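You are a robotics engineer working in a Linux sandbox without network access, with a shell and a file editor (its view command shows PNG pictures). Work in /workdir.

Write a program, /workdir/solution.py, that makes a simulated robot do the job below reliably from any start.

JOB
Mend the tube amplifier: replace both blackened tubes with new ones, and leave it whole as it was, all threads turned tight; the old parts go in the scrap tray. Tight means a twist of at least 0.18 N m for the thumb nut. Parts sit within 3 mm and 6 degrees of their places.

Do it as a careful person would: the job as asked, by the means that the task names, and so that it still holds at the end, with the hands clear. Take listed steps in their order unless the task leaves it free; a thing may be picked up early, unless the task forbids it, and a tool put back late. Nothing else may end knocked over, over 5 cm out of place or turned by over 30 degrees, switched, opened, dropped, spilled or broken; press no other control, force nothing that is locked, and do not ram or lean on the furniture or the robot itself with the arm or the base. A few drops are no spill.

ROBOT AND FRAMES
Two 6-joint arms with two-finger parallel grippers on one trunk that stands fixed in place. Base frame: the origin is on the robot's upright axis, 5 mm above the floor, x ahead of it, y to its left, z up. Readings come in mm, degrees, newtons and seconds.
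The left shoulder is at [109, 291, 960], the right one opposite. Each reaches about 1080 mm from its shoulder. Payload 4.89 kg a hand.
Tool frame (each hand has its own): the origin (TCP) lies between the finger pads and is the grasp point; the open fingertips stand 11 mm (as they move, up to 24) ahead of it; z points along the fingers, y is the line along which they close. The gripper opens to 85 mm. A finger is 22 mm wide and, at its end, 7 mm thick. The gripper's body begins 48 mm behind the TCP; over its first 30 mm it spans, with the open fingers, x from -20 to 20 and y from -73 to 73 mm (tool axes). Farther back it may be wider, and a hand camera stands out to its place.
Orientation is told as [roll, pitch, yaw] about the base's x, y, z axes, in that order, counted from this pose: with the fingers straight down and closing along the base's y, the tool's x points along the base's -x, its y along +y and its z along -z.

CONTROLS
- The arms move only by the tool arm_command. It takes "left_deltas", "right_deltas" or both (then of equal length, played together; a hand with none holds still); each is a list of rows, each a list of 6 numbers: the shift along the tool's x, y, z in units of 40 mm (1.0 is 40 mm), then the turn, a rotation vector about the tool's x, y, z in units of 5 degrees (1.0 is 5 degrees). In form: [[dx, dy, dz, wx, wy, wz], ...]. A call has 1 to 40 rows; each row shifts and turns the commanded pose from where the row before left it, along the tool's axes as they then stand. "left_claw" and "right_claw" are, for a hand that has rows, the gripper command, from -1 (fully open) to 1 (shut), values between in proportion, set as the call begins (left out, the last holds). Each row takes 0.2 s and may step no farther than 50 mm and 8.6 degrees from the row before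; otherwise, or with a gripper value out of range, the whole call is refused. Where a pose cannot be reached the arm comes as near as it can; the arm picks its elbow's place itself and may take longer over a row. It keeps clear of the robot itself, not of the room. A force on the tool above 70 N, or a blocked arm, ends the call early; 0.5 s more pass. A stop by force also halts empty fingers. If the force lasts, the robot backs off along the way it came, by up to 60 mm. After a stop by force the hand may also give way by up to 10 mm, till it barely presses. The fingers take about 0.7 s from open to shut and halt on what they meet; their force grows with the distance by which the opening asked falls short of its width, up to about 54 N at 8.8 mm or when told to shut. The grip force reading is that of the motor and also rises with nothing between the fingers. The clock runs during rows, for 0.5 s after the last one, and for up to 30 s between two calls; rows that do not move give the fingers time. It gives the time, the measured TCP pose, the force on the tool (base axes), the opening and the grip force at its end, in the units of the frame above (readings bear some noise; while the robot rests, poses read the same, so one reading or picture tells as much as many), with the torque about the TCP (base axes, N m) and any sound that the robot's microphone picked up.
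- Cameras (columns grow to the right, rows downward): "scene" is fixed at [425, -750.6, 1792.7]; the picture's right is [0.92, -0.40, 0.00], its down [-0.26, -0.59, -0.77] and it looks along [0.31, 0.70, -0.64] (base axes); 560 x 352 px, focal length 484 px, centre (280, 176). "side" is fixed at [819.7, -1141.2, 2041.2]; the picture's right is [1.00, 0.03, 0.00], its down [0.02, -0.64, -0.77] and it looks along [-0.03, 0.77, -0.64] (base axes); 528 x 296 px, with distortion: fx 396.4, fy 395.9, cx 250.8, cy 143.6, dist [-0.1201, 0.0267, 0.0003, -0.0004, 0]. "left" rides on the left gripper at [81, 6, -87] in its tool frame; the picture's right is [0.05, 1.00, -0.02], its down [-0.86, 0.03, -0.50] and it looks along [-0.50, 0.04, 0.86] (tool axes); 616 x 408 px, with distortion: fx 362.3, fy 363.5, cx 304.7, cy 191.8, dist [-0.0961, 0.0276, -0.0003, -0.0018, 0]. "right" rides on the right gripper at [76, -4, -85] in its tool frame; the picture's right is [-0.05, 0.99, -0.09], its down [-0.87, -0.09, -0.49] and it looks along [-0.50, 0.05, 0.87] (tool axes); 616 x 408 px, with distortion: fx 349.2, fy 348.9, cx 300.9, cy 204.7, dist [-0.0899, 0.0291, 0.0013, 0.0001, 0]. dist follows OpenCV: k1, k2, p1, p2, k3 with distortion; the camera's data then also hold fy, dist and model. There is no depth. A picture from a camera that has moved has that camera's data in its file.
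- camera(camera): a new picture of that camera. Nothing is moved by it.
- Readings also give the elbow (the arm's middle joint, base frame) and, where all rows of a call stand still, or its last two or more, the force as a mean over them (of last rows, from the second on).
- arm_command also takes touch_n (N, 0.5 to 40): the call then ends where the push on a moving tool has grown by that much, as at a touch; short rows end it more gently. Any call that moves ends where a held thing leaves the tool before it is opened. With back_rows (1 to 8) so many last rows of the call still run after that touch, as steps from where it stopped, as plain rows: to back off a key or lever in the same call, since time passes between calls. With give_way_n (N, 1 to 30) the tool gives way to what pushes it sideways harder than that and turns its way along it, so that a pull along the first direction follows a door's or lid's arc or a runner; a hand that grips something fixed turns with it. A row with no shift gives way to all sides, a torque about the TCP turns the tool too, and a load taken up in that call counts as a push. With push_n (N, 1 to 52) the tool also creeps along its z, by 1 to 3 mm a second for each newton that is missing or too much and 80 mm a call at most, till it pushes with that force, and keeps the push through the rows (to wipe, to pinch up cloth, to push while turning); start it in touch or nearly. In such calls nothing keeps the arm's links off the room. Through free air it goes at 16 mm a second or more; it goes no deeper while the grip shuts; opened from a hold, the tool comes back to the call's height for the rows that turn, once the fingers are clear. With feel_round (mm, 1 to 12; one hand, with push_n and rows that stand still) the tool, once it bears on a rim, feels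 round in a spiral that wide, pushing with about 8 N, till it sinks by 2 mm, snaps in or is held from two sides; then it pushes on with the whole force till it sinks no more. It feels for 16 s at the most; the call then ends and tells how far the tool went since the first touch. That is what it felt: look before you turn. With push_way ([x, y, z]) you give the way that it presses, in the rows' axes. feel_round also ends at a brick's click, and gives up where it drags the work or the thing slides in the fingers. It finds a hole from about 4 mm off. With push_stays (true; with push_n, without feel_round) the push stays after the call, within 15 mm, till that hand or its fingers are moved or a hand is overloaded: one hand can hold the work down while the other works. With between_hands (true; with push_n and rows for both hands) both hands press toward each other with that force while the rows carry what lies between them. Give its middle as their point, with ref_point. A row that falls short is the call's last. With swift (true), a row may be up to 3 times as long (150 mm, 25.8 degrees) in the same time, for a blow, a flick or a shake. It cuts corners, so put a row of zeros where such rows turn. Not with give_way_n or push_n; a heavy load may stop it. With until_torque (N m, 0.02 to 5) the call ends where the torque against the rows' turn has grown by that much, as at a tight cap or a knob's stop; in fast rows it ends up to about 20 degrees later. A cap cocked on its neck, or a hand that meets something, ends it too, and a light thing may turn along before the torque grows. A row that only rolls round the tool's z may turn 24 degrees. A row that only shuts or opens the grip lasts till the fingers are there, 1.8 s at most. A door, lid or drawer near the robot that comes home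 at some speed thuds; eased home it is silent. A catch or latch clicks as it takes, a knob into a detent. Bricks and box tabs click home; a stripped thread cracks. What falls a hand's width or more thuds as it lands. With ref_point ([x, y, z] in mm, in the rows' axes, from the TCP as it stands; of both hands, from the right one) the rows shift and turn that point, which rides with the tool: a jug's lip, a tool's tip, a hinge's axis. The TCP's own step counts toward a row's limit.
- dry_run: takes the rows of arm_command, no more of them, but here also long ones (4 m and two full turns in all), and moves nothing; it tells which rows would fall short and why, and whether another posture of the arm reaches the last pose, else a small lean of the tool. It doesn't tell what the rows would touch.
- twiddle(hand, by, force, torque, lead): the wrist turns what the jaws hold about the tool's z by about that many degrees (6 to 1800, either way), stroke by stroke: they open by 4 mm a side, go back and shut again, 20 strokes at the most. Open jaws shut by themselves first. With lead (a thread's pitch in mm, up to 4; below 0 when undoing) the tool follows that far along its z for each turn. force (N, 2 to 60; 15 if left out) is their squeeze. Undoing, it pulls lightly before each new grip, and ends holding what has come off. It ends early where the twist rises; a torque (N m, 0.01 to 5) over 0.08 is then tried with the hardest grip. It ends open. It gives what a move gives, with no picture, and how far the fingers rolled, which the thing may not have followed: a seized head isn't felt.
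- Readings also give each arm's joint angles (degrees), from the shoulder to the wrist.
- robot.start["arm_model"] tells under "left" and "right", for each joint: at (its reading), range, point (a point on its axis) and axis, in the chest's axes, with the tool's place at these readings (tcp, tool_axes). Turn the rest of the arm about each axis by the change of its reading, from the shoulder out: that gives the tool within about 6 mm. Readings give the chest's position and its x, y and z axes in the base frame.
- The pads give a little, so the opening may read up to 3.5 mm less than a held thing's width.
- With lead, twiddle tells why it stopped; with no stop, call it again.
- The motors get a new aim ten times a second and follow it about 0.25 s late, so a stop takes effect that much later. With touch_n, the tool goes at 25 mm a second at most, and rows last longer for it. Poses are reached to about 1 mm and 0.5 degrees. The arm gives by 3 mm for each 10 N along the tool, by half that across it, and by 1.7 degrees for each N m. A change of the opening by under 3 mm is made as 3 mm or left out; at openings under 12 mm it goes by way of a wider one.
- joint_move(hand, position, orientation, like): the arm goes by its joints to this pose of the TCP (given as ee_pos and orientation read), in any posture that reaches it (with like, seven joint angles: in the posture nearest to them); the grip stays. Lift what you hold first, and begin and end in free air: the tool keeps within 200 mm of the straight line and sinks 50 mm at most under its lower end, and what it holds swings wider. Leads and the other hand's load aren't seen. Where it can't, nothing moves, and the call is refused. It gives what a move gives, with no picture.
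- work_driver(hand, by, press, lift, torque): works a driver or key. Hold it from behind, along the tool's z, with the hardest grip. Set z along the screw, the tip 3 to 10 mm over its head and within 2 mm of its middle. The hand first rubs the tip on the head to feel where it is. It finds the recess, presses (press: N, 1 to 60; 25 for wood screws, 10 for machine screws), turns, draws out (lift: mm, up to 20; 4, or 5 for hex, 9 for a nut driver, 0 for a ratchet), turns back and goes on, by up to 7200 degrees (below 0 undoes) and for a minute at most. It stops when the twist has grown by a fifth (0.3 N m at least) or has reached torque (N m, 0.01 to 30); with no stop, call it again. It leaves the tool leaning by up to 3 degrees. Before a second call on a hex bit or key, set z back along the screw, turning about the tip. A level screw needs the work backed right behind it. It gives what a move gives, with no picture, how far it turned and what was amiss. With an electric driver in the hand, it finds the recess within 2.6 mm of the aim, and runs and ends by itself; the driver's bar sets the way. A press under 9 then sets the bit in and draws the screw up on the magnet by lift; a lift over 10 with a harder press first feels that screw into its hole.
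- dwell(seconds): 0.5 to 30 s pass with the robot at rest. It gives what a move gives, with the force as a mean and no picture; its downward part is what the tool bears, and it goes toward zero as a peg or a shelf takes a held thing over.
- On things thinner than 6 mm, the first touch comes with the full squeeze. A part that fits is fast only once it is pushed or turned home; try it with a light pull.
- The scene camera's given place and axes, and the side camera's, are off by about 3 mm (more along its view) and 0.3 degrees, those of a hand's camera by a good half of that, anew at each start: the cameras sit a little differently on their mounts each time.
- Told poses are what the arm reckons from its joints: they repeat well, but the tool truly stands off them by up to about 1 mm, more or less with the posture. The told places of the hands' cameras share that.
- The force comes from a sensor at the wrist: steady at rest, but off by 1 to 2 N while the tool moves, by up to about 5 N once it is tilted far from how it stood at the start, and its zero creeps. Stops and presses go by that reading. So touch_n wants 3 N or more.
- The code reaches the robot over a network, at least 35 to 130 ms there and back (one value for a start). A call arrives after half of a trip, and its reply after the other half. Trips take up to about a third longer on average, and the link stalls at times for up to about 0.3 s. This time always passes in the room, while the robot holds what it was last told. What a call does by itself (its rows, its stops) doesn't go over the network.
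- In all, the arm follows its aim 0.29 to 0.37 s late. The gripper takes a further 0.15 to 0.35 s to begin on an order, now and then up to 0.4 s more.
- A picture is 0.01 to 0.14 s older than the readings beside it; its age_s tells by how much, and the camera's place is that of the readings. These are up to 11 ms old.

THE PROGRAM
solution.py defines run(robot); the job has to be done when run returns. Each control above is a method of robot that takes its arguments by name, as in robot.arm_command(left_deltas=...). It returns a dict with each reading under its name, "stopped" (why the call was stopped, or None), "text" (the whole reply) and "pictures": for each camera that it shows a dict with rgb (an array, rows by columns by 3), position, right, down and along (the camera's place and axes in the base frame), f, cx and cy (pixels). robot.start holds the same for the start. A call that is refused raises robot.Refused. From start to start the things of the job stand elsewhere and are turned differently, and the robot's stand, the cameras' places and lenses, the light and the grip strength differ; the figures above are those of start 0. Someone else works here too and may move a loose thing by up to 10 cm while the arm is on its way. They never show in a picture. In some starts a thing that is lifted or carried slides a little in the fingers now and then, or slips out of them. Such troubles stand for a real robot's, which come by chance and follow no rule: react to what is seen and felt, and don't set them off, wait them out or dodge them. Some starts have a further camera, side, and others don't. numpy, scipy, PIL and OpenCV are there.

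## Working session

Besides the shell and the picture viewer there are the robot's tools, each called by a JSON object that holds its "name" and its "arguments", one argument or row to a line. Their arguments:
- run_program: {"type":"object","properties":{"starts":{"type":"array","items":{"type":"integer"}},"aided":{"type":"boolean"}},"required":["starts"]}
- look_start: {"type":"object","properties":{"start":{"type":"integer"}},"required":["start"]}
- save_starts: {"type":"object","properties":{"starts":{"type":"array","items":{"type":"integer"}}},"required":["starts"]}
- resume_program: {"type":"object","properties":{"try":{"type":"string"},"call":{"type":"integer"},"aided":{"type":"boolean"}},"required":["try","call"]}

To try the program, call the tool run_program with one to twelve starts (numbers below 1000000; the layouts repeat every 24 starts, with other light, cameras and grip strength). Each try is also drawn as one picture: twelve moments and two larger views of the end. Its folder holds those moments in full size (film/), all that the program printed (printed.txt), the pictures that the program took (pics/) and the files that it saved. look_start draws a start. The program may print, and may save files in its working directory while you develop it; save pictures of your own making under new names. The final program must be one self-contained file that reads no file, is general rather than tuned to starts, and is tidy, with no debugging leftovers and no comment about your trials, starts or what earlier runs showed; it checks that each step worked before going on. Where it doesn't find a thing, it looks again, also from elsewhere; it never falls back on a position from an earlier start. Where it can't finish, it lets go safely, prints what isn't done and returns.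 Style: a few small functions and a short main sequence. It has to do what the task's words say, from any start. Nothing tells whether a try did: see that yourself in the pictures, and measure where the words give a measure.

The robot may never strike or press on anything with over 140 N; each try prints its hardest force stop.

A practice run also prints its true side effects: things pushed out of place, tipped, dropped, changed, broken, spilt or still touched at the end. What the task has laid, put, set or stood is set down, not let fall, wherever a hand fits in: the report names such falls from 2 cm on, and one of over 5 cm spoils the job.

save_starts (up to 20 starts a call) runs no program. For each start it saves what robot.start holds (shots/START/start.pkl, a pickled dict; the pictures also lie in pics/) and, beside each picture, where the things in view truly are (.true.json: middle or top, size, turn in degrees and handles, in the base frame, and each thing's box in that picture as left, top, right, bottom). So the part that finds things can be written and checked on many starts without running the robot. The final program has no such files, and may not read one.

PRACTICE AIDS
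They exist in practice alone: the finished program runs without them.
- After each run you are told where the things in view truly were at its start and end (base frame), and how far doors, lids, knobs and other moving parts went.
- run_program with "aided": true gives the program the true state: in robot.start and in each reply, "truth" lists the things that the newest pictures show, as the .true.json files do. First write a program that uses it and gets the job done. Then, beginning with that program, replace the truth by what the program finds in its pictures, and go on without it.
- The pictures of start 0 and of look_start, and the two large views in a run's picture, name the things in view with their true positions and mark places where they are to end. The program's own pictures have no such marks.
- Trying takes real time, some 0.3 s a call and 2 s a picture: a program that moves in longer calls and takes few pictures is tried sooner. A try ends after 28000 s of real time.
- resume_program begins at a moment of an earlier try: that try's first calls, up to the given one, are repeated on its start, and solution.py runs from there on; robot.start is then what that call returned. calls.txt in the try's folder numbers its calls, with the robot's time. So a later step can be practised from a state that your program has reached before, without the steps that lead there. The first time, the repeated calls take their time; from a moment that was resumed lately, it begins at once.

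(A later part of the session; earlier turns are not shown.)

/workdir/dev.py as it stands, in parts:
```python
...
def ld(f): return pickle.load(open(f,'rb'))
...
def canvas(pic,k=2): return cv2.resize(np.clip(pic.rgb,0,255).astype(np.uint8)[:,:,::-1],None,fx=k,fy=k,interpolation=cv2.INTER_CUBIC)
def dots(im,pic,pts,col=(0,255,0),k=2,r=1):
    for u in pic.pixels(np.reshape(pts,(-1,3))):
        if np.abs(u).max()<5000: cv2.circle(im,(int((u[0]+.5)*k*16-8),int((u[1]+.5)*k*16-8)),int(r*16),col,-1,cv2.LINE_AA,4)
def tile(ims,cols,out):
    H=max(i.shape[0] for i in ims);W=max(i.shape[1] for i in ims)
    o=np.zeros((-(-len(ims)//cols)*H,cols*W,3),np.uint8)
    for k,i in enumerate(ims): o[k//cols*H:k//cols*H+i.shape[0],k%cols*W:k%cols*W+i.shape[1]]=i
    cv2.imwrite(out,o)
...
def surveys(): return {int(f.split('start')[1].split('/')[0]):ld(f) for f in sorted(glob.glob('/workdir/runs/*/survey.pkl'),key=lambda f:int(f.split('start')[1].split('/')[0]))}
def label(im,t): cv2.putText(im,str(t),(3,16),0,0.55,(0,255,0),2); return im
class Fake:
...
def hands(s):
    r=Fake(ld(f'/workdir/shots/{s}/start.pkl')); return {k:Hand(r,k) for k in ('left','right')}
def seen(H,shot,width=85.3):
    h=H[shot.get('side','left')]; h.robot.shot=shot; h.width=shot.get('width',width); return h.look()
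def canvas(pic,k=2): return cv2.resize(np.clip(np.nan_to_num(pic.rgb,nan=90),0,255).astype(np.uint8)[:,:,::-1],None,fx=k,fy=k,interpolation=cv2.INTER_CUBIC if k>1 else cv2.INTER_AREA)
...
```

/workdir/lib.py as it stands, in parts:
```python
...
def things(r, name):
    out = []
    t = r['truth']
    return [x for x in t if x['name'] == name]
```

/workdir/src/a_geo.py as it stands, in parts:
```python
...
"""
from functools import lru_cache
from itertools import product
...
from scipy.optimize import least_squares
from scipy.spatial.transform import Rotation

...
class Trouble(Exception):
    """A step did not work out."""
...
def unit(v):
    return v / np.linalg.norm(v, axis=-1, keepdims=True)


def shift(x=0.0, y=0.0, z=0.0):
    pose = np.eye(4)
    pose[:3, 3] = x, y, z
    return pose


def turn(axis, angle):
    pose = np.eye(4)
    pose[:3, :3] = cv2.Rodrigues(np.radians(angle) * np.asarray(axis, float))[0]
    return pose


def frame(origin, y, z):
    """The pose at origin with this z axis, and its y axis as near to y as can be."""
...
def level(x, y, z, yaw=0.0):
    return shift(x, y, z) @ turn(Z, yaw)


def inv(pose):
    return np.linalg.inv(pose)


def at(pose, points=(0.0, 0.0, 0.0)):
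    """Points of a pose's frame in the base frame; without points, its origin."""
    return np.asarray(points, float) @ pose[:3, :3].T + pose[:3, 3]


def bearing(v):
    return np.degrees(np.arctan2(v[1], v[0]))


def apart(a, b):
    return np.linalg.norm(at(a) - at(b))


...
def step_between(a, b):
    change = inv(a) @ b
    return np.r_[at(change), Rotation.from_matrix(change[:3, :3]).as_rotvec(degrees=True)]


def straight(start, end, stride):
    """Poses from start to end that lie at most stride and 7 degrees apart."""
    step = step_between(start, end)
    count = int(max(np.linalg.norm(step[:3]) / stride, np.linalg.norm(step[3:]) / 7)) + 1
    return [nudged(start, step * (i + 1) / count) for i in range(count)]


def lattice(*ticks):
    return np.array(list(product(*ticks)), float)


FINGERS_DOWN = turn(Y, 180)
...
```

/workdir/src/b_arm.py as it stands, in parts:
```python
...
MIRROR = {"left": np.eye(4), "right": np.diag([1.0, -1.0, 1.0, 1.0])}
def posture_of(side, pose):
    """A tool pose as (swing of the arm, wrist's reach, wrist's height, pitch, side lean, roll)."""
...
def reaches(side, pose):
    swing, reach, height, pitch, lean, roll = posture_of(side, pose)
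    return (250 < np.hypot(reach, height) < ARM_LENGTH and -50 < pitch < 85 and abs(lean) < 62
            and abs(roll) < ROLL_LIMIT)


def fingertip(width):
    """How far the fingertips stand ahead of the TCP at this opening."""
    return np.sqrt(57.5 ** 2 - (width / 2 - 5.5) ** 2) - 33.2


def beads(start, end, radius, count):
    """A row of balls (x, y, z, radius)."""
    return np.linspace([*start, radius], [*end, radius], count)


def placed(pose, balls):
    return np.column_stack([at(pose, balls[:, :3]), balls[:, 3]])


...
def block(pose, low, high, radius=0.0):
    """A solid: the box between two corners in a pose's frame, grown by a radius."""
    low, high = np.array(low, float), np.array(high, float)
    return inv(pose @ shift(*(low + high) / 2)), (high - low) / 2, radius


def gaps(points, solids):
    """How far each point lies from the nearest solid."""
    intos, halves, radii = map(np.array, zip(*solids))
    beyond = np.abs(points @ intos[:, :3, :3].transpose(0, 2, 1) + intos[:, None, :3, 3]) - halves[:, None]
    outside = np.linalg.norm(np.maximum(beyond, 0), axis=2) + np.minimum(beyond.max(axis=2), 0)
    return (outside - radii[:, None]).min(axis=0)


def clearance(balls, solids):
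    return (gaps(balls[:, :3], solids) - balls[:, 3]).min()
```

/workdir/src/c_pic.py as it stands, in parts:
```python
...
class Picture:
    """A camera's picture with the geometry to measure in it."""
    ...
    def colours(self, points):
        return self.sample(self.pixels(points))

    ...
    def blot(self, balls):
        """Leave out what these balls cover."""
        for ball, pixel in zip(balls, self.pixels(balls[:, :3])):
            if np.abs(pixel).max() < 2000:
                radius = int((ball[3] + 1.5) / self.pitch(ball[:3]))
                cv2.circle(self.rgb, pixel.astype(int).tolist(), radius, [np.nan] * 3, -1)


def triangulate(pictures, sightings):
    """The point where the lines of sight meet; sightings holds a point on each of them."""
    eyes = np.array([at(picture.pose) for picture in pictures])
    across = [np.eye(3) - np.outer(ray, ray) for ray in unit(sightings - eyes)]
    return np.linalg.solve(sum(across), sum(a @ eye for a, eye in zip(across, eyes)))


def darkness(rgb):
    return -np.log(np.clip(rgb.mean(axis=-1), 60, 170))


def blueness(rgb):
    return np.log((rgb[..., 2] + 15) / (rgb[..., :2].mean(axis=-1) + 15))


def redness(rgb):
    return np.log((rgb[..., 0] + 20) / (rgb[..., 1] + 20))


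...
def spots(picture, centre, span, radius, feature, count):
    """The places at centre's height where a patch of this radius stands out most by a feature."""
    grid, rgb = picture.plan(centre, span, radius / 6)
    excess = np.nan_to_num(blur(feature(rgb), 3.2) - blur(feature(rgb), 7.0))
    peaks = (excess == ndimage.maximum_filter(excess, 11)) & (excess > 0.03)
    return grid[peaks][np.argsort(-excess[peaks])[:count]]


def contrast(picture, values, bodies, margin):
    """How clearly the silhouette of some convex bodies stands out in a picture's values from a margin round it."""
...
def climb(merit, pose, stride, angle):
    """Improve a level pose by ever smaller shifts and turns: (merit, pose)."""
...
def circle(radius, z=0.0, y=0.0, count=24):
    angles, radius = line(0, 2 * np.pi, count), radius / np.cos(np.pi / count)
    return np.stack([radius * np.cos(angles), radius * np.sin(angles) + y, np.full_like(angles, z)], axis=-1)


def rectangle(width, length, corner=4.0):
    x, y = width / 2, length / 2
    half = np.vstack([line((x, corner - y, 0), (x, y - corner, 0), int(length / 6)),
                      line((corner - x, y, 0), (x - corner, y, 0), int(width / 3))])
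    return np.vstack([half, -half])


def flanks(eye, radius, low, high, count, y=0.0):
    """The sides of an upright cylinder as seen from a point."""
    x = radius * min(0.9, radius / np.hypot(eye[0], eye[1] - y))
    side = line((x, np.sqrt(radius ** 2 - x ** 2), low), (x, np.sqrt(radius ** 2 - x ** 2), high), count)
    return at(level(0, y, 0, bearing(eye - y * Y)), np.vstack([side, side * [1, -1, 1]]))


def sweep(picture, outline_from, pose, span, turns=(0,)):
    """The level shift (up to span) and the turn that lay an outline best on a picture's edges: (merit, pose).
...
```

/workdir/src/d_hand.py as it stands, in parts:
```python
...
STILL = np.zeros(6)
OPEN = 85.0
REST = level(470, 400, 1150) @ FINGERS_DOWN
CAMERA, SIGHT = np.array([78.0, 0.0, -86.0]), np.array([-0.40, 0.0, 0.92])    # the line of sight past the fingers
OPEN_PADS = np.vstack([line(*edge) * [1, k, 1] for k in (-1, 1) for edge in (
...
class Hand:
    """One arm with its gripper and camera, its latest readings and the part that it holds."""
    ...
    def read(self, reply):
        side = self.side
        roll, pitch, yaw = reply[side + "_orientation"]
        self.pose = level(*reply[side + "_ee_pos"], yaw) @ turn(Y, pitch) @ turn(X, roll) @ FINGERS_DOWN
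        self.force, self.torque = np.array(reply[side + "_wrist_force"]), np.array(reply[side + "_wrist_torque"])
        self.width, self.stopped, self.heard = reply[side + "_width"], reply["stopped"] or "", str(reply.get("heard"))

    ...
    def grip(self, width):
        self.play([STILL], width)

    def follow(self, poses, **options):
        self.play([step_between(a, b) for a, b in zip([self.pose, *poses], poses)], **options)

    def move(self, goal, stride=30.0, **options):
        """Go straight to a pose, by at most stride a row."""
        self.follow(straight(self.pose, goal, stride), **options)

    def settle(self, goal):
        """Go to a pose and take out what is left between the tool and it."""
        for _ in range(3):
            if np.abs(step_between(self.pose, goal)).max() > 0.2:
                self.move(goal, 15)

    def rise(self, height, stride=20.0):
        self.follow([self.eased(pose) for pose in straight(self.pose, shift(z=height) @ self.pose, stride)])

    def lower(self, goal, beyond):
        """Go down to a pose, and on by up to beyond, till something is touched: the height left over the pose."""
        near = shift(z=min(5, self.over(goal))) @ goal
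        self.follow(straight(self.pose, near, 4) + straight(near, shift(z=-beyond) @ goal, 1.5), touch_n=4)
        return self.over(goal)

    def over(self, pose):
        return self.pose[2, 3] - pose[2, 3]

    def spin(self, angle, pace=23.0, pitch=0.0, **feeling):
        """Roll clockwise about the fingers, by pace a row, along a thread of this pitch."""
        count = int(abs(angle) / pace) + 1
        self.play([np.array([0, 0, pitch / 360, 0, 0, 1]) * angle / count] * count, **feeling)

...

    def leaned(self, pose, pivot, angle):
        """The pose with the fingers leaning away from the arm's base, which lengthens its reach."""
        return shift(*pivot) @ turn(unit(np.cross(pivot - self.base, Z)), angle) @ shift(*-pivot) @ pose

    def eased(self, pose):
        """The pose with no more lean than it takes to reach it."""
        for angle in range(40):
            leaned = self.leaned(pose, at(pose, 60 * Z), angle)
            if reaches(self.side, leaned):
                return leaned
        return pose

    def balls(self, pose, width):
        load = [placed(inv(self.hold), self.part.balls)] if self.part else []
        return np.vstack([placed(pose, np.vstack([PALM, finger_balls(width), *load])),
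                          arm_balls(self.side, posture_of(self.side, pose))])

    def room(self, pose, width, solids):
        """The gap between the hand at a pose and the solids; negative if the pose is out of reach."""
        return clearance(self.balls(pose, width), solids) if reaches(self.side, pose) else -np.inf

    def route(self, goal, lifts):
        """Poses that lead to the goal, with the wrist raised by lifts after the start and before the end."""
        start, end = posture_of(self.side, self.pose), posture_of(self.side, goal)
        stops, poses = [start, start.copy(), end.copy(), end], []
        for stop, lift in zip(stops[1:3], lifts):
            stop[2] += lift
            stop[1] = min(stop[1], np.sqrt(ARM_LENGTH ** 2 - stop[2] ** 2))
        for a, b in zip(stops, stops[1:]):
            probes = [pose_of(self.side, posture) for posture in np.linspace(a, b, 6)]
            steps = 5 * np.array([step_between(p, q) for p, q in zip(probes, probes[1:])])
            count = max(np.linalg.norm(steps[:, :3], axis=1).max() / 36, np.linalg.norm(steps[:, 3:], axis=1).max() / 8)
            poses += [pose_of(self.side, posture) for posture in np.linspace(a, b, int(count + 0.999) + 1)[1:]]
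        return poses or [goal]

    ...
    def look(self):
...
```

```bash
cd /workdir && python - <<'EOF'
s=open('/workdir/src/d_hand.py').read()
s=s.replace('''        self.follow(straight(self.pose, goal, stride), **options)
''','''        self.follow([self.eased(pose) for pose in straight(self.pose, goal, stride)], **options)
''').replace('''        self.follow([self.eased(pose) for pose in straight(self.pose, shift(z=height) @ self.pose, stride)])
''','''        self.move(shift(z=height) @ self.pose, stride)
''').replace("np.abs(step_between(self.pose, goal)).max() > 0.2","np.abs(step_between(self.pose, self.eased(goal))).max() > 0.2")
s=s.replace('''        self.follow(straight(self.pose, near, 4) + straight(near, shift(z=-beyond) @ goal, 1.5), touch_n=4)
''','''        self.follow([self.eased(pose) for pose in straight(self.pose, near, 5) + straight(near, shift(z=-beyond) @ goal, 1.5)],
                    touch_n=4)
''')
a=s.index("    def leaned"); b=s.index("    def balls")
s=s[:a]+'''    def eased(self, pose, pivot=20 * Z, most=45):
        """The pose, leaned away from the arm's base about a point of the tool as little as it takes to reach it."""
        axis = unit(np.cross(at(pose, pivot) - self.base, Z)) @ pose[:3, :3]
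        leaned = (pose @ shift(*pivot) @ turn(axis, angle) @ shift(*-pivot) for angle in range(most))
        return next((option for option in leaned if reaches(self.side, option)), pose)

'''+s[b:]
a=s.index("    def room"); b=s.index("    def route")
s=s[:a]+'''    def comfort(self, pose, width, solids):
        """How well the hand can take a pose among the solids; minus infinity if it cannot."""
        gap = clearance(self.balls(pose, width), solids) if reaches(self.side, self.eased(pose, most=5)) else 0
        if gap < 1:
            return -np.inf
        return min(gap, 6) - 6 * (not reaches(self.side, pose)) - abs(posture_of(self.side, pose)[5]) / 200

'''+s[b:]
s=s.replace("CAMERA, SIGHT = np.array([78.0, 0.0, -86.0]), np.array([-0.40, 0.0, 0.92])    # the line","SIGHT = np.array([-0.40, 0.0, 0.92])      # the camera's line")
open('/workdir/src/d_hand.py','w').write(s)
EOF
cat > src/e_parts.py <<'EOF'


# ---------------------------------------------------------------- the things of the job

# Measures are nominal: each is multiplied by the scale that is measured between the nuts.
# Heights are counted from the deck of the chassis.
STUD_Y, SOCKET_Y = 60.2, 26.0
MAT, SOCKET_TOP, SHOULDER, BAR_TOP, CAGE_TOP, STUD_TOP = -50.3, 11.7, 89.5, 99.0, 104.7, 114.7
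PITCH, TIGHT = 1.0, 0.26      # the nuts' thread in mm, and the twist in N m to which they are turned


class Thing:
    """Something with a flat top; its frame has its origin in the middle of that top."""

    turns = range(-90, 90, 2)      # the turns that a search tries
    give = (4, 4, 8, 3, 3, 4)      # how far a fit may move it
    least_share = 0.6              # how much of its outline must be seen
    fitted = False

    def __init__(self, scale, pose=None, seat=None):
        self.scale, self.pose, self.seat = scale, pose, seat
        self.size = np.multiply(self.SIZE, scale)
        points = lattice(*(np.linspace(-length / 2 + 3, length / 2 - 3, int(length / 26) + 2) for length in self.size))
        self.balls = np.column_stack([points - self.size / 2 * Z, np.full(len(points), 4)])

    def outline(self, eye):
        return self.edges(eye / self.scale) * self.scale

    def solids(self):
        return [block(self.pose, self.size * [-0.5, -0.5, -1], self.size * [0.5, 0.5, 0])]

    def resting(self, point, yaw):
        return level(*point + self.size * Z, yaw)

    def refit(self, picture, pose, span, turns=(0,), give=None):
        return fit([picture], self.outline, sweep(picture, self.outline, pose, span, turns)[1], give or self.give)

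    def search(self, picture, near, span):
        """The best match within span of a point at the mat's height, on the mat or beside it: (share, pose)."""
        yaw = 0 if self.pose is None else bearing(self.pose[:, 0])
        return max((self.refit(picture, self.resting(near - drop * Z, yaw), span, self.turns) for drop in (0, 9)), key=first)


class Stand(Thing):
    name, SIZE = "tube stand", (45.0, 107.0, 13.0)

    def edges(self, eye):
        return np.vstack([rectangle(*self.SIZE[:2]), circle(10, y=-29), circle(10, y=29)])


class Tray(Thing):
    name, SIZE = "scrap tray", (1.0, 1.0, 32.0)

    def solids(self):
        x, y, height = self.size * [0.5, 0.5, 1]
        return [block(self.pose @ turn(Z, angle), (*low, -height), (x, y, 0))
                for angle in (0, 180) for low in ((x - 5, -y), (-x, y - 5))]

    def search(self, picture, near, span):
        """The blue rectangle; its size is measured too."""
        for spot in spots(picture, near + 30 * Z, span, 75, blueness, 2):
            grid, rgb = picture.plan(spot, 130, 1.0)
            blue = blueness(rgb)
            middle = (np.median(blue[115:145, 115:145]) + np.nanpercentile(blue, 50)) / 2
            patches = ndimage.label(ndimage.binary_opening(blue > middle, iterations=2))[0]
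            patch = ndimage.binary_fill_holes((patches == patches[130, 130]) & (patches > 0))
            if patch.any() and np.isfinite(blue[ndimage.binary_dilation(patch, iterations=3)]).all():
                centre, sides, yaw = cv2.minAreaRect(grid[patch][:, :2].astype(np.float32))
                if 95 < min(sides) and max(sides) < 160:
                    self.size[:2] = sides
                    return patch.sum() / np.prod(sides) - 0.25, level(*centre, spot[2], yaw)
        return 0.0, None


class Chassis(Thing):
    """Its frame has its origin on the deck between the sockets, and y toward the transformers."""

    name, SIZE = "chassis", (134.6, 174.0, -MAT)
    turns, give, least_share = range(-25, 26), (4, 4, 0.5, 0, 0, 3), 0.5
    cover = ()      # the solids that hide parts of it

    def solids(self):
        boxes = [((-80, -87, MAT), (68, 164, 0), 0), ((-58, 97, 0), (58, 156, 53), 0)]
        for y in (-STUD_Y, STUD_Y):
            boxes += [((0, y, 0), (0, y, SHOULDER - 3), 5), ((0, y, 0), (0, y, STUD_TOP - 2), 3)]
        return [block(self.pose, *(np.multiply(measure, self.scale) for measure in box)) for box in boxes]

    def edges(self, eye):
        edges = [rectangle(134.6, 250.8) + (0, 38.4, -2.5)]
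        for k in (-1, 1):
            edges += [rectangle(28, 56.4) + (31.1 * k, 127, 52.2), flanks(eye, 5, 15, SHOULDER - 2, 10, STUD_Y * k),
                      flanks(eye, 2.9, SHOULDER + 2, STUD_TOP - 2, 14, STUD_Y * k),
                      circle(17, SOCKET_TOP, SOCKET_Y * k), circle(4.2, SOCKET_TOP, SOCKET_Y * k, 12)]
        edges = np.vstack(edges)
        rays = edges[:, 0] + np.arange(8, 130, 6)[:, None, None] * unit(eye - edges[:, 0])
        free = gaps(at(self.pose, rays.reshape(-1, 3) * self.scale), [*self.solids(), *self.cover])
        return edges[free.reshape(len(rays), -1).min(axis=0) > 0]


class Part(Thing):
    """A part of the amplifier that slips over the two studs; seat is its pose in the chassis' frame."""

    slack = 12.0                   # how much wider than the part the fingers open
    play = (1, 8, 4, 8, 1, 1.5)    # how far it may lie off in the fingers
    spins = (0,)                   # the turns about its z that leave it the same
    low = True                     # whether the fingertips come down to what it lies on

    def edges(self, eye):
        return np.vstack([rectangle(*self.SIZE[:2]), *(circle(3.6, y=y, count=20) for y in (-STUD_Y, STUD_Y))])

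    def holds(self):
        """The ways to take it: (merit, its pose as the hold sees it, the tool's pose in its frame)."""
        height = fingertip(self.size[0]) - min(self.size[2] - 1.5, 20)
        return [(0, self.pose @ turn(Z, spin), level(0, 0, height, yaw) @ FINGERS_DOWN)
                for spin in self.spins for yaw in (-90, 90)]

    def loosen(self, hand):
        hand.rise(self.travel, 12)

    def fasten(self, hand, goal):
        self.enter(hand, goal)
        if abs(hand.over(goal)) > 3:
            raise Trouble("the %s does not go down on the studs" % self.name)

    def enter(self, hand, goal):
        """Lower it to its seat, and feel for the way in if it stops on a rim."""
        above = shift(z=self.entry + 5) @ goal
        if hand.lower(above, 0) > 3:
            raise Trouble("something is in the way of the %s" % self.name)
        hand.settle(above)
        if hand.lower(goal, 4) > 3:
            hand.press(10, feel_round=4)


class Cage(Part):
    name, SIZE = "cage", (54.4, 157.2, CAGE_TOP)
    travel, entry = 130, 12        # over its seat: the height that clears all, and that at which it meets the studs
    parking, low = (-20, 400, MAT), False


class Bar(Part):
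    name, SIZE = "retainer bar", (21.4, 140.0, BAR_TOP - SHOULDER)
    travel, entry = 45, 26
    parking = (0, 260, MAT)


class Nut(Part):
    name, SIZE = "thumb nut", (25.2, 25.2, 12.6)
    turns, spins, play = (0,), range(0, 180, 30), (1, 8, 2, 4, 0, 0)
    travel, entry = 30, 10
    parking = (-90, 250, MAT)

    def edges(self, eye):
        return np.vstack([circle(12.6, count=36), circle(3.2, count=12)])

    def loosen(self, hand):
        for _ in range(14):
            hand.grip(self.size[0] + 9)
            hand.spin(160 - hand.roll())
            hand.grip(self.size[0] - 5)
            hand.spin(-320, pitch=PITCH)
            if not hand.is_anchored():
                return hand.rise(self.travel, 8)
        raise Trouble("the thumb nut does not come off")

    def fasten(self, hand, goal):
        goal = goal @ inv(hand.hold) @ turn(Z, hand.roll() + 160) @ hand.hold
        hand.spin(-160 - hand.roll())
        hand.settle(shift(z=self.entry + 5) @ goal)
        hand.lower(shift(z=self.entry) @ goal, 8)
        hand.spin(320, 8, push_n=6)
        if not hand.is_anchored():
            raise Trouble("the thumb nut does not take the thread")
        for _ in range(12):
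            hand.grip(self.size[0] + 9)
            hand.spin(-160 - hand.roll())
            hand.grip(self.size[0] - 3)
            hand.spin(320, 23 if hand.over(goal) > 3 else 8, PITCH, until_torque=0.1)
            if hand.stopped:
                break
        hand.grip(self.size[0] + 9)
        hand.read(hand.robot.twiddle(hand=hand.side, by=360, force=30, torque=TIGHT, lead=PITCH))


class Tube(Part):
    """A tube's frame has its origin in the middle of its base, and z toward the glass top."""

    SIZE = (28.8, 28.8, 87.8)
    BASE, GRIP, DOME, TOP = 10.2, 40.0, 53.5, 65.3
    turns, spins = range(0, 360, 4), range(0, 360, 10)
    give, play = (5, 5, 5, 7, 7, 0), (4, 1, 8, 2, 12, 0)
    slack, travel, entry = 10.0, 35, 12
    parking = (-30, -380, MAT)

    def __init__(self, scale, pose=None, seat=None):
        super().__init__(scale, pose, seat)
        self.balls = np.vstack([beads(-2 * Z, 51 * Z, 15, 6), beads(-18 * Z, -14 * Z, 5, 2)]) * scale

    def edges(self, eye):
        rims = np.vstack([circle(15.2, z) for z in (-self.BASE, self.BASE - 0.3)])
        squash = np.array([1, 1, (self.TOP - self.DOME) / 14.4])
        dome = at(frame(0 * Z, np.cross(Z, eye), (eye - self.DOME * Z) / squash), circle(14.4)) * squash
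        return np.vstack([flanks(eye, 15.4, -9, 9, 10), flanks(eye, 14.4, 14, 52, 14), flanks(eye, 3.7, -21, -18, 2),
                          rims[unit(rims.mean(axis=1)[:, :2]) @ unit(eye[:2]) > 0.15],
                          dome[dome[:, :, 2].min(axis=1) > 0] + self.DOME * Z])

    def solids(self):
        return [block(self.pose, -6 * Z * self.scale, 51 * Z * self.scale, 15.4 * self.scale)]

    def resting(self, point, yaw):
        return level(*point + 15 * self.scale * Z, yaw) @ turn(Y, -90)

    @property
    def low(self):
        return self.pose[2, 2] < 0.7

    def hold(self, height, slant, roll, flip):
        """The tool at a slant to the axis, with its tips as far past it as the ground under a lying tube allows."""
        a, r = np.radians([slant, abs(roll)])
        bite = ((12.8 * self.scale - 23 * np.sin(r)) / np.cos(r) - 9.5 * abs(np.cos(a))) / max(np.sin(a), 0.2)
        return (shift(z=height * self.scale) @ turn(Y, slant) @ FINGERS_DOWN @ turn(Z, flip)
                @ shift(z=bite - fingertip(self.size[0])))

    def holds(self):
        if not self.low:
            return [(-abs(slant - self.slants[0]) / 15, self.pose @ turn(Z, spin), self.hold(self.GRIP, slant, 0, 180))
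                    for slant, spin in product(self.slants, self.spins)]
        upward = self.pose @ turn(Z, bearing(self.pose[2]))
        return [(-abs(abs(slant - 90) - 30) / 15 - (roll / 11) ** 2 - abs(height - self.GRIP) / 10,
                 upward @ turn(Z, roll), self.hold(height, slant, roll, 180 * (slant < 90)))
                for height, slant, roll in product((self.GRIP, 25), (35, 45, 55, 65, 75, 89, 91, 105, 120, 135, 145),
                                                   (0, -10, 10, -20, 20, -30, 30))]

    def loosen(self, hand):
        hand.rise(self.travel, 45)

    def fasten(self, hand, goal):
        self.enter(hand, goal)
        hand.press(35)
        if not hand.is_anchored():
            raise Trouble("the tube does not go into its socket")


class OldTube(Tube):
    name, slants, least_share = "blackened tube", (55, 45, 65), 0.45


class NewTube(Tube):
    name, slants = "new tube", (25, 10, 40, 55)

    def search(self, picture, near, span):
        """Its red base shows where to look; it may lie or stand."""
        found = [(0.0, None)]
        for spot in spots(picture, near + 11 * Z, span, 17, redness, 6):
            ray = (at(picture.pose) - spot) / (at(picture.pose) - spot)[2]
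            for share, pose in (self.refit(picture, level(*spot) @ turn(Y, -90), 7, self.turns),
                                self.refit(picture, level(*spot + 11 * ray), 18)):
                facing = pose @ turn(Z, bearing(at(inv(pose), at(picture.pose))))
                base, glass = (np.median(redness(picture.colours(at(facing, lattice([13], [-7, 0, 7], heights)))))
                               for heights in ((-5, 0, 5), (35, 42, 49)))
                found.append((share * (base - glass > 0.25), pose))
        return max(found, key=first)
EOF
python - <<'EOF'
s=open('/workdir/src/d_hand.py').read()
s=s.replace('''    def spin(self''','''    def press(self, force, **feeling):
        self.play([STILL] * 10, push_n=force, push_way=(-self.pose[2, :3]).tolist(), **feeling)

    def is_anchored(self):
        """Whether what is held stands a light pull."""
        start = self.pose
        self.follow([shift(z=3) @ start] * 4)
        pull = self.force[2]
        self.follow([start] * 4)
        return self.force[2] - pull > 3

    def spin(self''')
open('/workdir/src/d_hand.py','w').write(s)
EOF
cat > src/f_bench.py <<'EOF'


# ---------------------------------------------------------------- the bench

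WORKPLACE = np.array([750.0, 100.0, 800.0])      # the middle of the region in which the amplifier's deck is sought
AROUND = ((20, -220), (-20, 310), (170, -120), (-20, -420), (190, 130), (220, -330), (-130, 40))


def spot_amplifier(pictures):
    """The rough pose of the chassis, from the dark silhouette of its cage and transformers: (merit, pose)."""
    bodies = [lattice((-27, 27), (-78, 78), (0, CAGE_TOP)), *(lattice((7 * k, 53 * k), (97, 154), (0, 52)) for k in (-1, 1))]
    shades = [np.nan_to_num(darkness(picture.rgb), nan=-5) for picture in pictures]

    def merit(pose):
        return sum(contrast(*view, [at(pose, body) for body in bodies], 15) for view in zip(pictures, shades))

    places = np.vstack([spots(picture, WORKPLACE + 52 * Z, 750, 80, darkness, 5) for picture in pictures]) - 52 * Z
    starts = [sorted((level(*place, yaw) for yaw in range(0, 360, 20)), key=merit)[-3:] for place in places]
    return max((climb(merit, start, 16, 10) for start in sum(starts, [])), key=first, default=(0, None))


def find_nuts(picture, rough):
    """Points on the lines of sight to the two nuts on the cage."""
    nuts = np.array([[0, STUD_Y, 0], [0, -STUD_Y, 0]])
    edges = np.vstack([rectangle(*Cage.SIZE[:2]) - 13 * Z, *(Nut(1).edges(Z) + nut for nut in nuts)])
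    pose = max((sweep(picture, lambda eye: edges, rough @ shift(z=CAGE_TOP + height), 35, range(-8, 9))
                for height in range(-15, 42, 4)), key=first)[1]
    shares, poses = zip(*(Nut(1).refit(picture, pose @ shift(*nut), 3, give=(9, 9, 9, 0, 0, 0)) for nut in nuts))
    if min(shares) < 0.5:
        raise Trouble("the two thumb nuts are not seen")
    return np.array([at(pose) for pose in poses])


def bare_ground(picture, centre):
    """The points of a plan round centre that show plain, bright ground."""
    grid, rgb = picture.plan(centre, 300, 3)
    slope = np.linalg.norm(np.gradient(np.log(rgb + 20), axis=(0, 1)), axis=(0, 3))
    room = ndimage.distance_transform_edt(np.pad((slope < 0.06) & (rgb.max(axis=2) > 70), 1))[1:-1, 1:-1] * 3
    return grid[room > 14]


class Bench:
    """The two hands, and all that has been found on the bench."""

    def __init__(self, robot):
        self.robot, self.hands = robot, [Hand(robot, side) for side in MIRROR]
        self.chassis, self.things, self.bare = None, [], []

    def point(self, *measures):
        """A point that is given by nominal measures in the chassis' frame."""
        return at(self.chassis.pose, np.multiply(measures, self.chassis.scale))

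    def ground(self, point):
        """The point at the mat's height under another one."""
        return np.r_[point[:2], self.point(0, 0, MAT)[2]]

    def solids(self, but=None, floor=-25):
        ground = block(shift(*self.point(0, 0, MAT)), (-2000, -2000, -500), (2000, 2000, floor))
        return sum((thing.solids() for thing in [self.chassis, *self.things] if thing is not but), [ground])

    def nearest_hand(self, point):
        return min(self.hands, key=lambda hand: np.linalg.norm(point - hand.base))

    def rest(self, hand):
        pose = MIRROR[hand.side] @ REST @ MIRROR[hand.side]
        if apart(hand.pose, pose) > 100:
            hand.travel(pose, self.solids(floor=30), OPEN)

    def travel(self, hand, goal, width=None):
        """Take a hand to a pose, with the other one out of the way."""
        self.rest(self.hands[hand is self.hands[0]])
        hand.travel(hand.eased(goal), self.solids(hand.part, floor=30), width)

    def view(self, target, distance, yaw):
        """A picture of a point from about this far off; yaw is counted from the front of the chassis."""
        hand = self.nearest_hand(target)
        for farther, swerve in product((0, 40, 90, 160), (0, -25, 25, -60, 60)):
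            aim = at(hand.mount) + (distance + farther) * SIGHT
            pose = level(*target, bearing(self.chassis.pose[:, 0]) + yaw + swerve) @ FINGERS_DOWN @ shift(*-aim)
            pose = hand.eased(pose, aim)
            if reaches(hand.side, pose) and clearance(hand.balls(pose, OPEN), self.solids(floor=30)) > 30:
                self.travel(hand, pose, OPEN)
                return hand.look()
        raise Trouble("no camera can be brought to %s" % np.round(target))

    def find_amplifier(self, pictures):
        """Measure the closed amplifier: where it stands and how large it is."""
        merit, rough = spot_amplifier(pictures)
        if merit < 0.8:
            raise Trouble("the amplifier is not seen")
        self.chassis, self.things = Chassis(1.0, rough), [Cage(1.2, rough @ shift(z=1.2 * CAGE_TOP))]
        views = [self.view(self.point(0, 0, CAGE_TOP), 220, yaw) for yaw in (-65, 0, 65)]
        left, right = (triangulate(views, sightings) for sightings in zip(*(find_nuts(view, rough) for view in views)))
        scale = np.hypot(*(left - right)[:2]) / (2 * STUD_Y)
        top = frame((left + right) / 2 - 13.3 * scale * Z, left - right, Z)
        top = fit(views, lambda eye: rectangle(*Cage.SIZE[:2]) * scale, top, (0, 0, 5, 0, 0, 0))[1]
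        transformers = lattice((-35, -27, 27, 35), (115, 130, 145), [52]) * scale
        pose = min((top @ level(0, 0, -CAGE_TOP * scale, yaw) for yaw in (0, 180)),
                   key=lambda way: np.nanmean([view.colours(at(way, transformers)) for view in views]))
        self.chassis, self.things = Chassis(scale, pose), []

    def fitted(self, kind, y, height):
        """A part that sits on the chassis."""
        seat = shift(0, y * self.chassis.scale, height * self.chassis.scale)
        part = kind(self.chassis.scale, self.chassis.pose @ seat, seat)
        part.fitted = True
        self.things.append(part)
        return part

    def measure_chassis(self):
        """See where the chassis stands now, with all that sits on it."""
        chassis, parts = self.chassis, [thing for thing in self.things if thing.fitted]
        chassis.cover = [solid for part in parts for solid in part.solids()]
        for yaws, span in (((-55, 55), 25), ((0, 70), 120), ((-70, 0), 120)):
            views = [self.view(self.point(0, 10, 70), 200 + span, yaw) for yaw in yaws]
            share, pose = max((fit(views, chassis.outline, chassis.refit(view, chassis.pose, span, chassis.turns)[1],
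                                   chassis.give) for view in views), key=first)
            if share > chassis.least_share:
                for part in parts:
                    part.pose = pose @ inv(chassis.pose) @ part.pose
                chassis.pose = pose
                return
        raise Trouble("the chassis is not seen")

    def spot(self, thing, picture, near, span):
        """Search a picture for a thing, leaving out the other parts; tells whether it is there."""
        for other in self.things:
            if other is not thing and type(other) is type(thing):
                picture.blot(placed(other.pose, other.balls + [0, 0, 0, 2]))
        share, pose = thing.search(picture, self.ground(near), span)
        if share > thing.least_share:
            thing.pose = pose
            self.things += [thing] * (thing not in self.things)
        return share > thing.least_share

    def look_round(self, needed, wanted=()):
        """Look round the chassis till the needed things are found, noting the wanted ones and the bare ground."""
        missing = [*needed, *wanted]
        for count, (yaw, (x, y)) in enumerate(product((0, -90, 90), AROUND)):
            centre = self.point(x, y, MAT)
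            with suppress(Trouble):
                picture = self.view(centre, 400, yaw)
                self.bare.append(bare_ground(picture, centre))
                missing = [thing for thing in missing if not self.spot(thing, picture, centre, 260)]
            if count and not set(needed) & set(missing):
                return
        raise Trouble("the %s is not found" % missing[0].name)

    def locate(self, thing):
        """Find a thing again: near where it was, or else anywhere on the bench."""
        if thing.fitted:
            return self.measure_chassis()
        near = self.ground(at(thing.pose))
        if not any(self.spot(thing, self.view(near, 320, yaw), near, 140) for yaw in (0, -90, 90)):
            self.look_round([thing])

    def free_places(self, part):
        """Poses in which a part lies on bare ground, well away from all else: (merit, pose)."""
        bare, solids, places = KDTree(np.vstack(self.bare)[:, :2]), self.solids(part, floor=-100), []
        for offset in sorted(lattice(range(-200, 201, 25), range(-200, 201, 25), [0]), key=np.linalg.norm):
            for yaw in range(0, 360, 30) if isinstance(part, Tube) else (0, -90, 90):
                pose = part.resting(self.point(*part.parking + offset), bearing(self.chassis.pose[:, 0]) + yaw)
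                balls = placed(pose, part.balls)
                if bare.query(balls[:, :2], distance_upper_bound=3)[0].max() < 3 and clearance(balls, solids) > 28:
                    places.append((-np.linalg.norm(offset) / 60, pose))
        return places

    def tray_places(self, tube, tray):
        """Poses in which a tube lies in the tray; those to one side, which leave room for another, count more."""
        solids, places = self.solids(tube), []
        for yaw, aside, ahead, tilt in product((0, 90, 180, 270), (-30, -24, -18, 0, 18, 24, 30), (0, 8), (0, 12)):
            floor = tray.pose @ level(0, 0, -26, yaw)
            pose = floor @ tube.resting(np.array([21 + ahead, aside, 1]), 0) @ turn(Y, tilt)
            gap = clearance(placed(pose, tube.balls), solids)
            if gap > 2:
                places.append((min(gap, 6) + min(abs(aside), 24) / 4 - tilt / 6, pose))
        return sorted(places, key=first, reverse=True)

    def seats(self, part):
        return [(0, self.chassis.pose @ part.seat @ turn(Z, spin)) for spin in part.spins]

    def best_place(self, hand, part, hold, places):
        """The place, of those given best first, that a hand serves best with this hold: (merit, pose)."""
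        solids, best = self.solids(part), (-np.inf, None)
        for merit, pose in places:
            if merit + 6 > best[0]:
                best = max(best, (merit + hand.comfort(pose @ hold, part.size[0] + 7, solids), pose), key=first)
        return best

    def plan(self, part, places):
        """How to bring a part to one of the places: (hand, its pose as the hold sees it, hold, place) or None."""
        solids, best, known = self.solids(part), (-np.inf, None), {}
        takes = [(merit + hand.comfort(pose @ hold, part.size[0] + part.slack, solids)
                  - (hand is not self.nearest_hand(at(self.chassis.pose))), hand, pose, hold)
                 for hand, (merit, pose, hold) in product(self.hands, part.holds())]
        for merit, hand, pose, hold in sorted(takes, key=first, reverse=True):
            if places and merit + places[0][0] + 5 > best[0]:
                key = hand.side, hold.tobytes()
                if key not in known:
                    known[key] = self.best_place(hand, part, hold, places)
                best = max(best, (merit + known[key][0], (hand, pose, hold, known[key][1])), key=first)
        return best[1]
EOF
sed -i 's/^from functools import lru_cache/from contextlib import suppress\nfrom functools import lru_cache/; s/^from scipy.spatial.transform import Rotation/from scipy.spatial import KDTree\nfrom scipy.spatial.transform import Rotation/' src/a_geo.py
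cat > t6.py <<'EOF'
from dev import *
import time
S=surveys(); ims=[]; OUT={}
for s,d in S.items():
    t0=time.time(); st=ld(f'shots/{s}/start.pkl'); B=Bench(Fake(st)); H={h.side:h for h in B.hands}
    it=iter(['nut2','nut0','nut1']); B.view=lambda *a:seen(H,d[next(it)])
    B.find_amplifier([Picture(p) for p in st['pictures'].values()]); sc=B.chassis.scale; T=d['truth0'][0]
    o=f"{s} {sc:.3f} {T['size'][0]/157:.3f} {(B.point(0,0,CAGE_TOP)-[*T['centre'][:2],T['foot_top_z'][1]]).round(1)} {bearing(B.chassis.pose[:,0])-T['yaw']:.1f}"
    parts=[B.fitted(Cage,0,CAGE_TOP),B.fitted(Nut,STUD_Y,CAGE_TOP+12.6),B.fitted(Nut,-STUD_Y,CAGE_TOP+12.6)]
    p0=B.chassis.pose; it=iter(['nut2','nut0']); B.measure_chassis(); o+=f' {step_between(p0,B.chassis.pose)[[0,1,2,5]]}'
    miss=[Tray(1),NewTube(sc),NewTube(sc),Stand(sc)]
    for tag,(x,y) in (('wide0',(20,-220)),('park',(0,280)),('wide1',(20,-220)),('amp',(150,100))):
        p=seen(H,d[tag]); c=B.point(x,y,MAT); im=canvas(p,.6); B.bare.append(bare_ground(p,c)); dots(im,p,B.bare[-1][::23],(255,255,255),.6,.5)
        for m in list(miss):
            if B.spot(m,p,c,260):
                miss.remove(m); o+=f' {m.name[-4:]}@{tag}'
                e=rectangle(*m.size[:2]) if isinstance(m,Tray) else m.outline(at(inv(m.pose),at(p.pose)))
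                dots(im,p,at(m.pose,e.mean(1)),k=.6,r=.6)
                if isinstance(m,Tray): o+=str(m.size[:2].round())
        if tag=='wide0' or s in (4,9,13) and tag=='park': ims.append(label(im,s))
    print(o,round(time.time()-t0)); del B.view; OUT[s]=B
tile(ims,5,'v/a.png'); pickle.dump(OUT,open('benches.pkl','wb'))
EOF
python t6.py
```

```text
1 0.971 0.975 [-0.3  0.   0.3] 89.5 [-0.27  0.02  0.14 -0.14] tray@wide0[137. 110.] tube@wide0 tube@wide0 tand@wide0 17
2 0.962 0.962 [-0.4 -0.  -0.2] 89.7 [-0.39  0.45  0.15 -0.  ] tray@wide0[142. 126.] tube@wide0 tube@wide0 tand@wide0 17
4 1.033 1.032 [ 0.4 -0.3 -0.4] 89.7 [-0.16  0.32  0.31  0.09] tube@wide0 tube@wide0 tand@wide0 tray@wide1[112. 130.] 17
5 1.014 1.013 [-0.1 -0.2 -0. ] 90.3 [ 0.14 -0.    0.08  0.02] tray@wide0[121. 111.] tube@wide0 tube@wide0 tand@wide0 15
6 0.993 0.994 [-0.4 -0.1  0.5] 89.7 [-0.4   0.1   0.2  -0.07] tray@wide0[121. 106.] tube@wide0 tube@wide0 tand@wide0 15
9 1.004 1.006 [0.2 0.4 1.1] 90.2 [-0.29  0.11  0.24 -0.07] tray@wide0[105. 126.] tube@wide0 tube@wide0 tand@wide0 17
11 0.960 0.955 [ 0.4  0.2 -0.8] 90.1 [-0.68 -0.07  0.24 -0.08] tube@wide0 tand@wide0 tray@wide1[124. 115.] 16
13 0.958 0.962 [ 0.5 -0.1 -0.2] 89.6 [-0.75 -0.37  0.18 -0.34] tray@wide0[122. 118.] tube@wide0 tube@wide0 tand@wide0 19
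14 1.016 1.019 [ 0.  -0.8 -0.5] 89.5 [-0.1  -0.28  0.26  0.04] tray@wide0[140. 115.] tube@wide0 tand@wide0 tube@amp 21
17 0.966 0.962 [-0.2 -0.3 -3.5] 90.2 [0.18 1.02 0.42 0.13] tube@wide0 tube@wide0 tand@wide0 16
18 0.960 0.962 [0.4 0.  1.2] 90.3 [0.57 0.58 0.38 0.18] tray@wide0[123. 114.] tube@wide0 tube@wide0 tand@wide0 17
19 0.980 0.981 [-0.4 -0.1  1.4] 90.4 [-0.26 -0.36 -0.07 -0.12] tube@wide0 tube@wide0 tand@wide0 tray@wide1[139. 111.] 17
```

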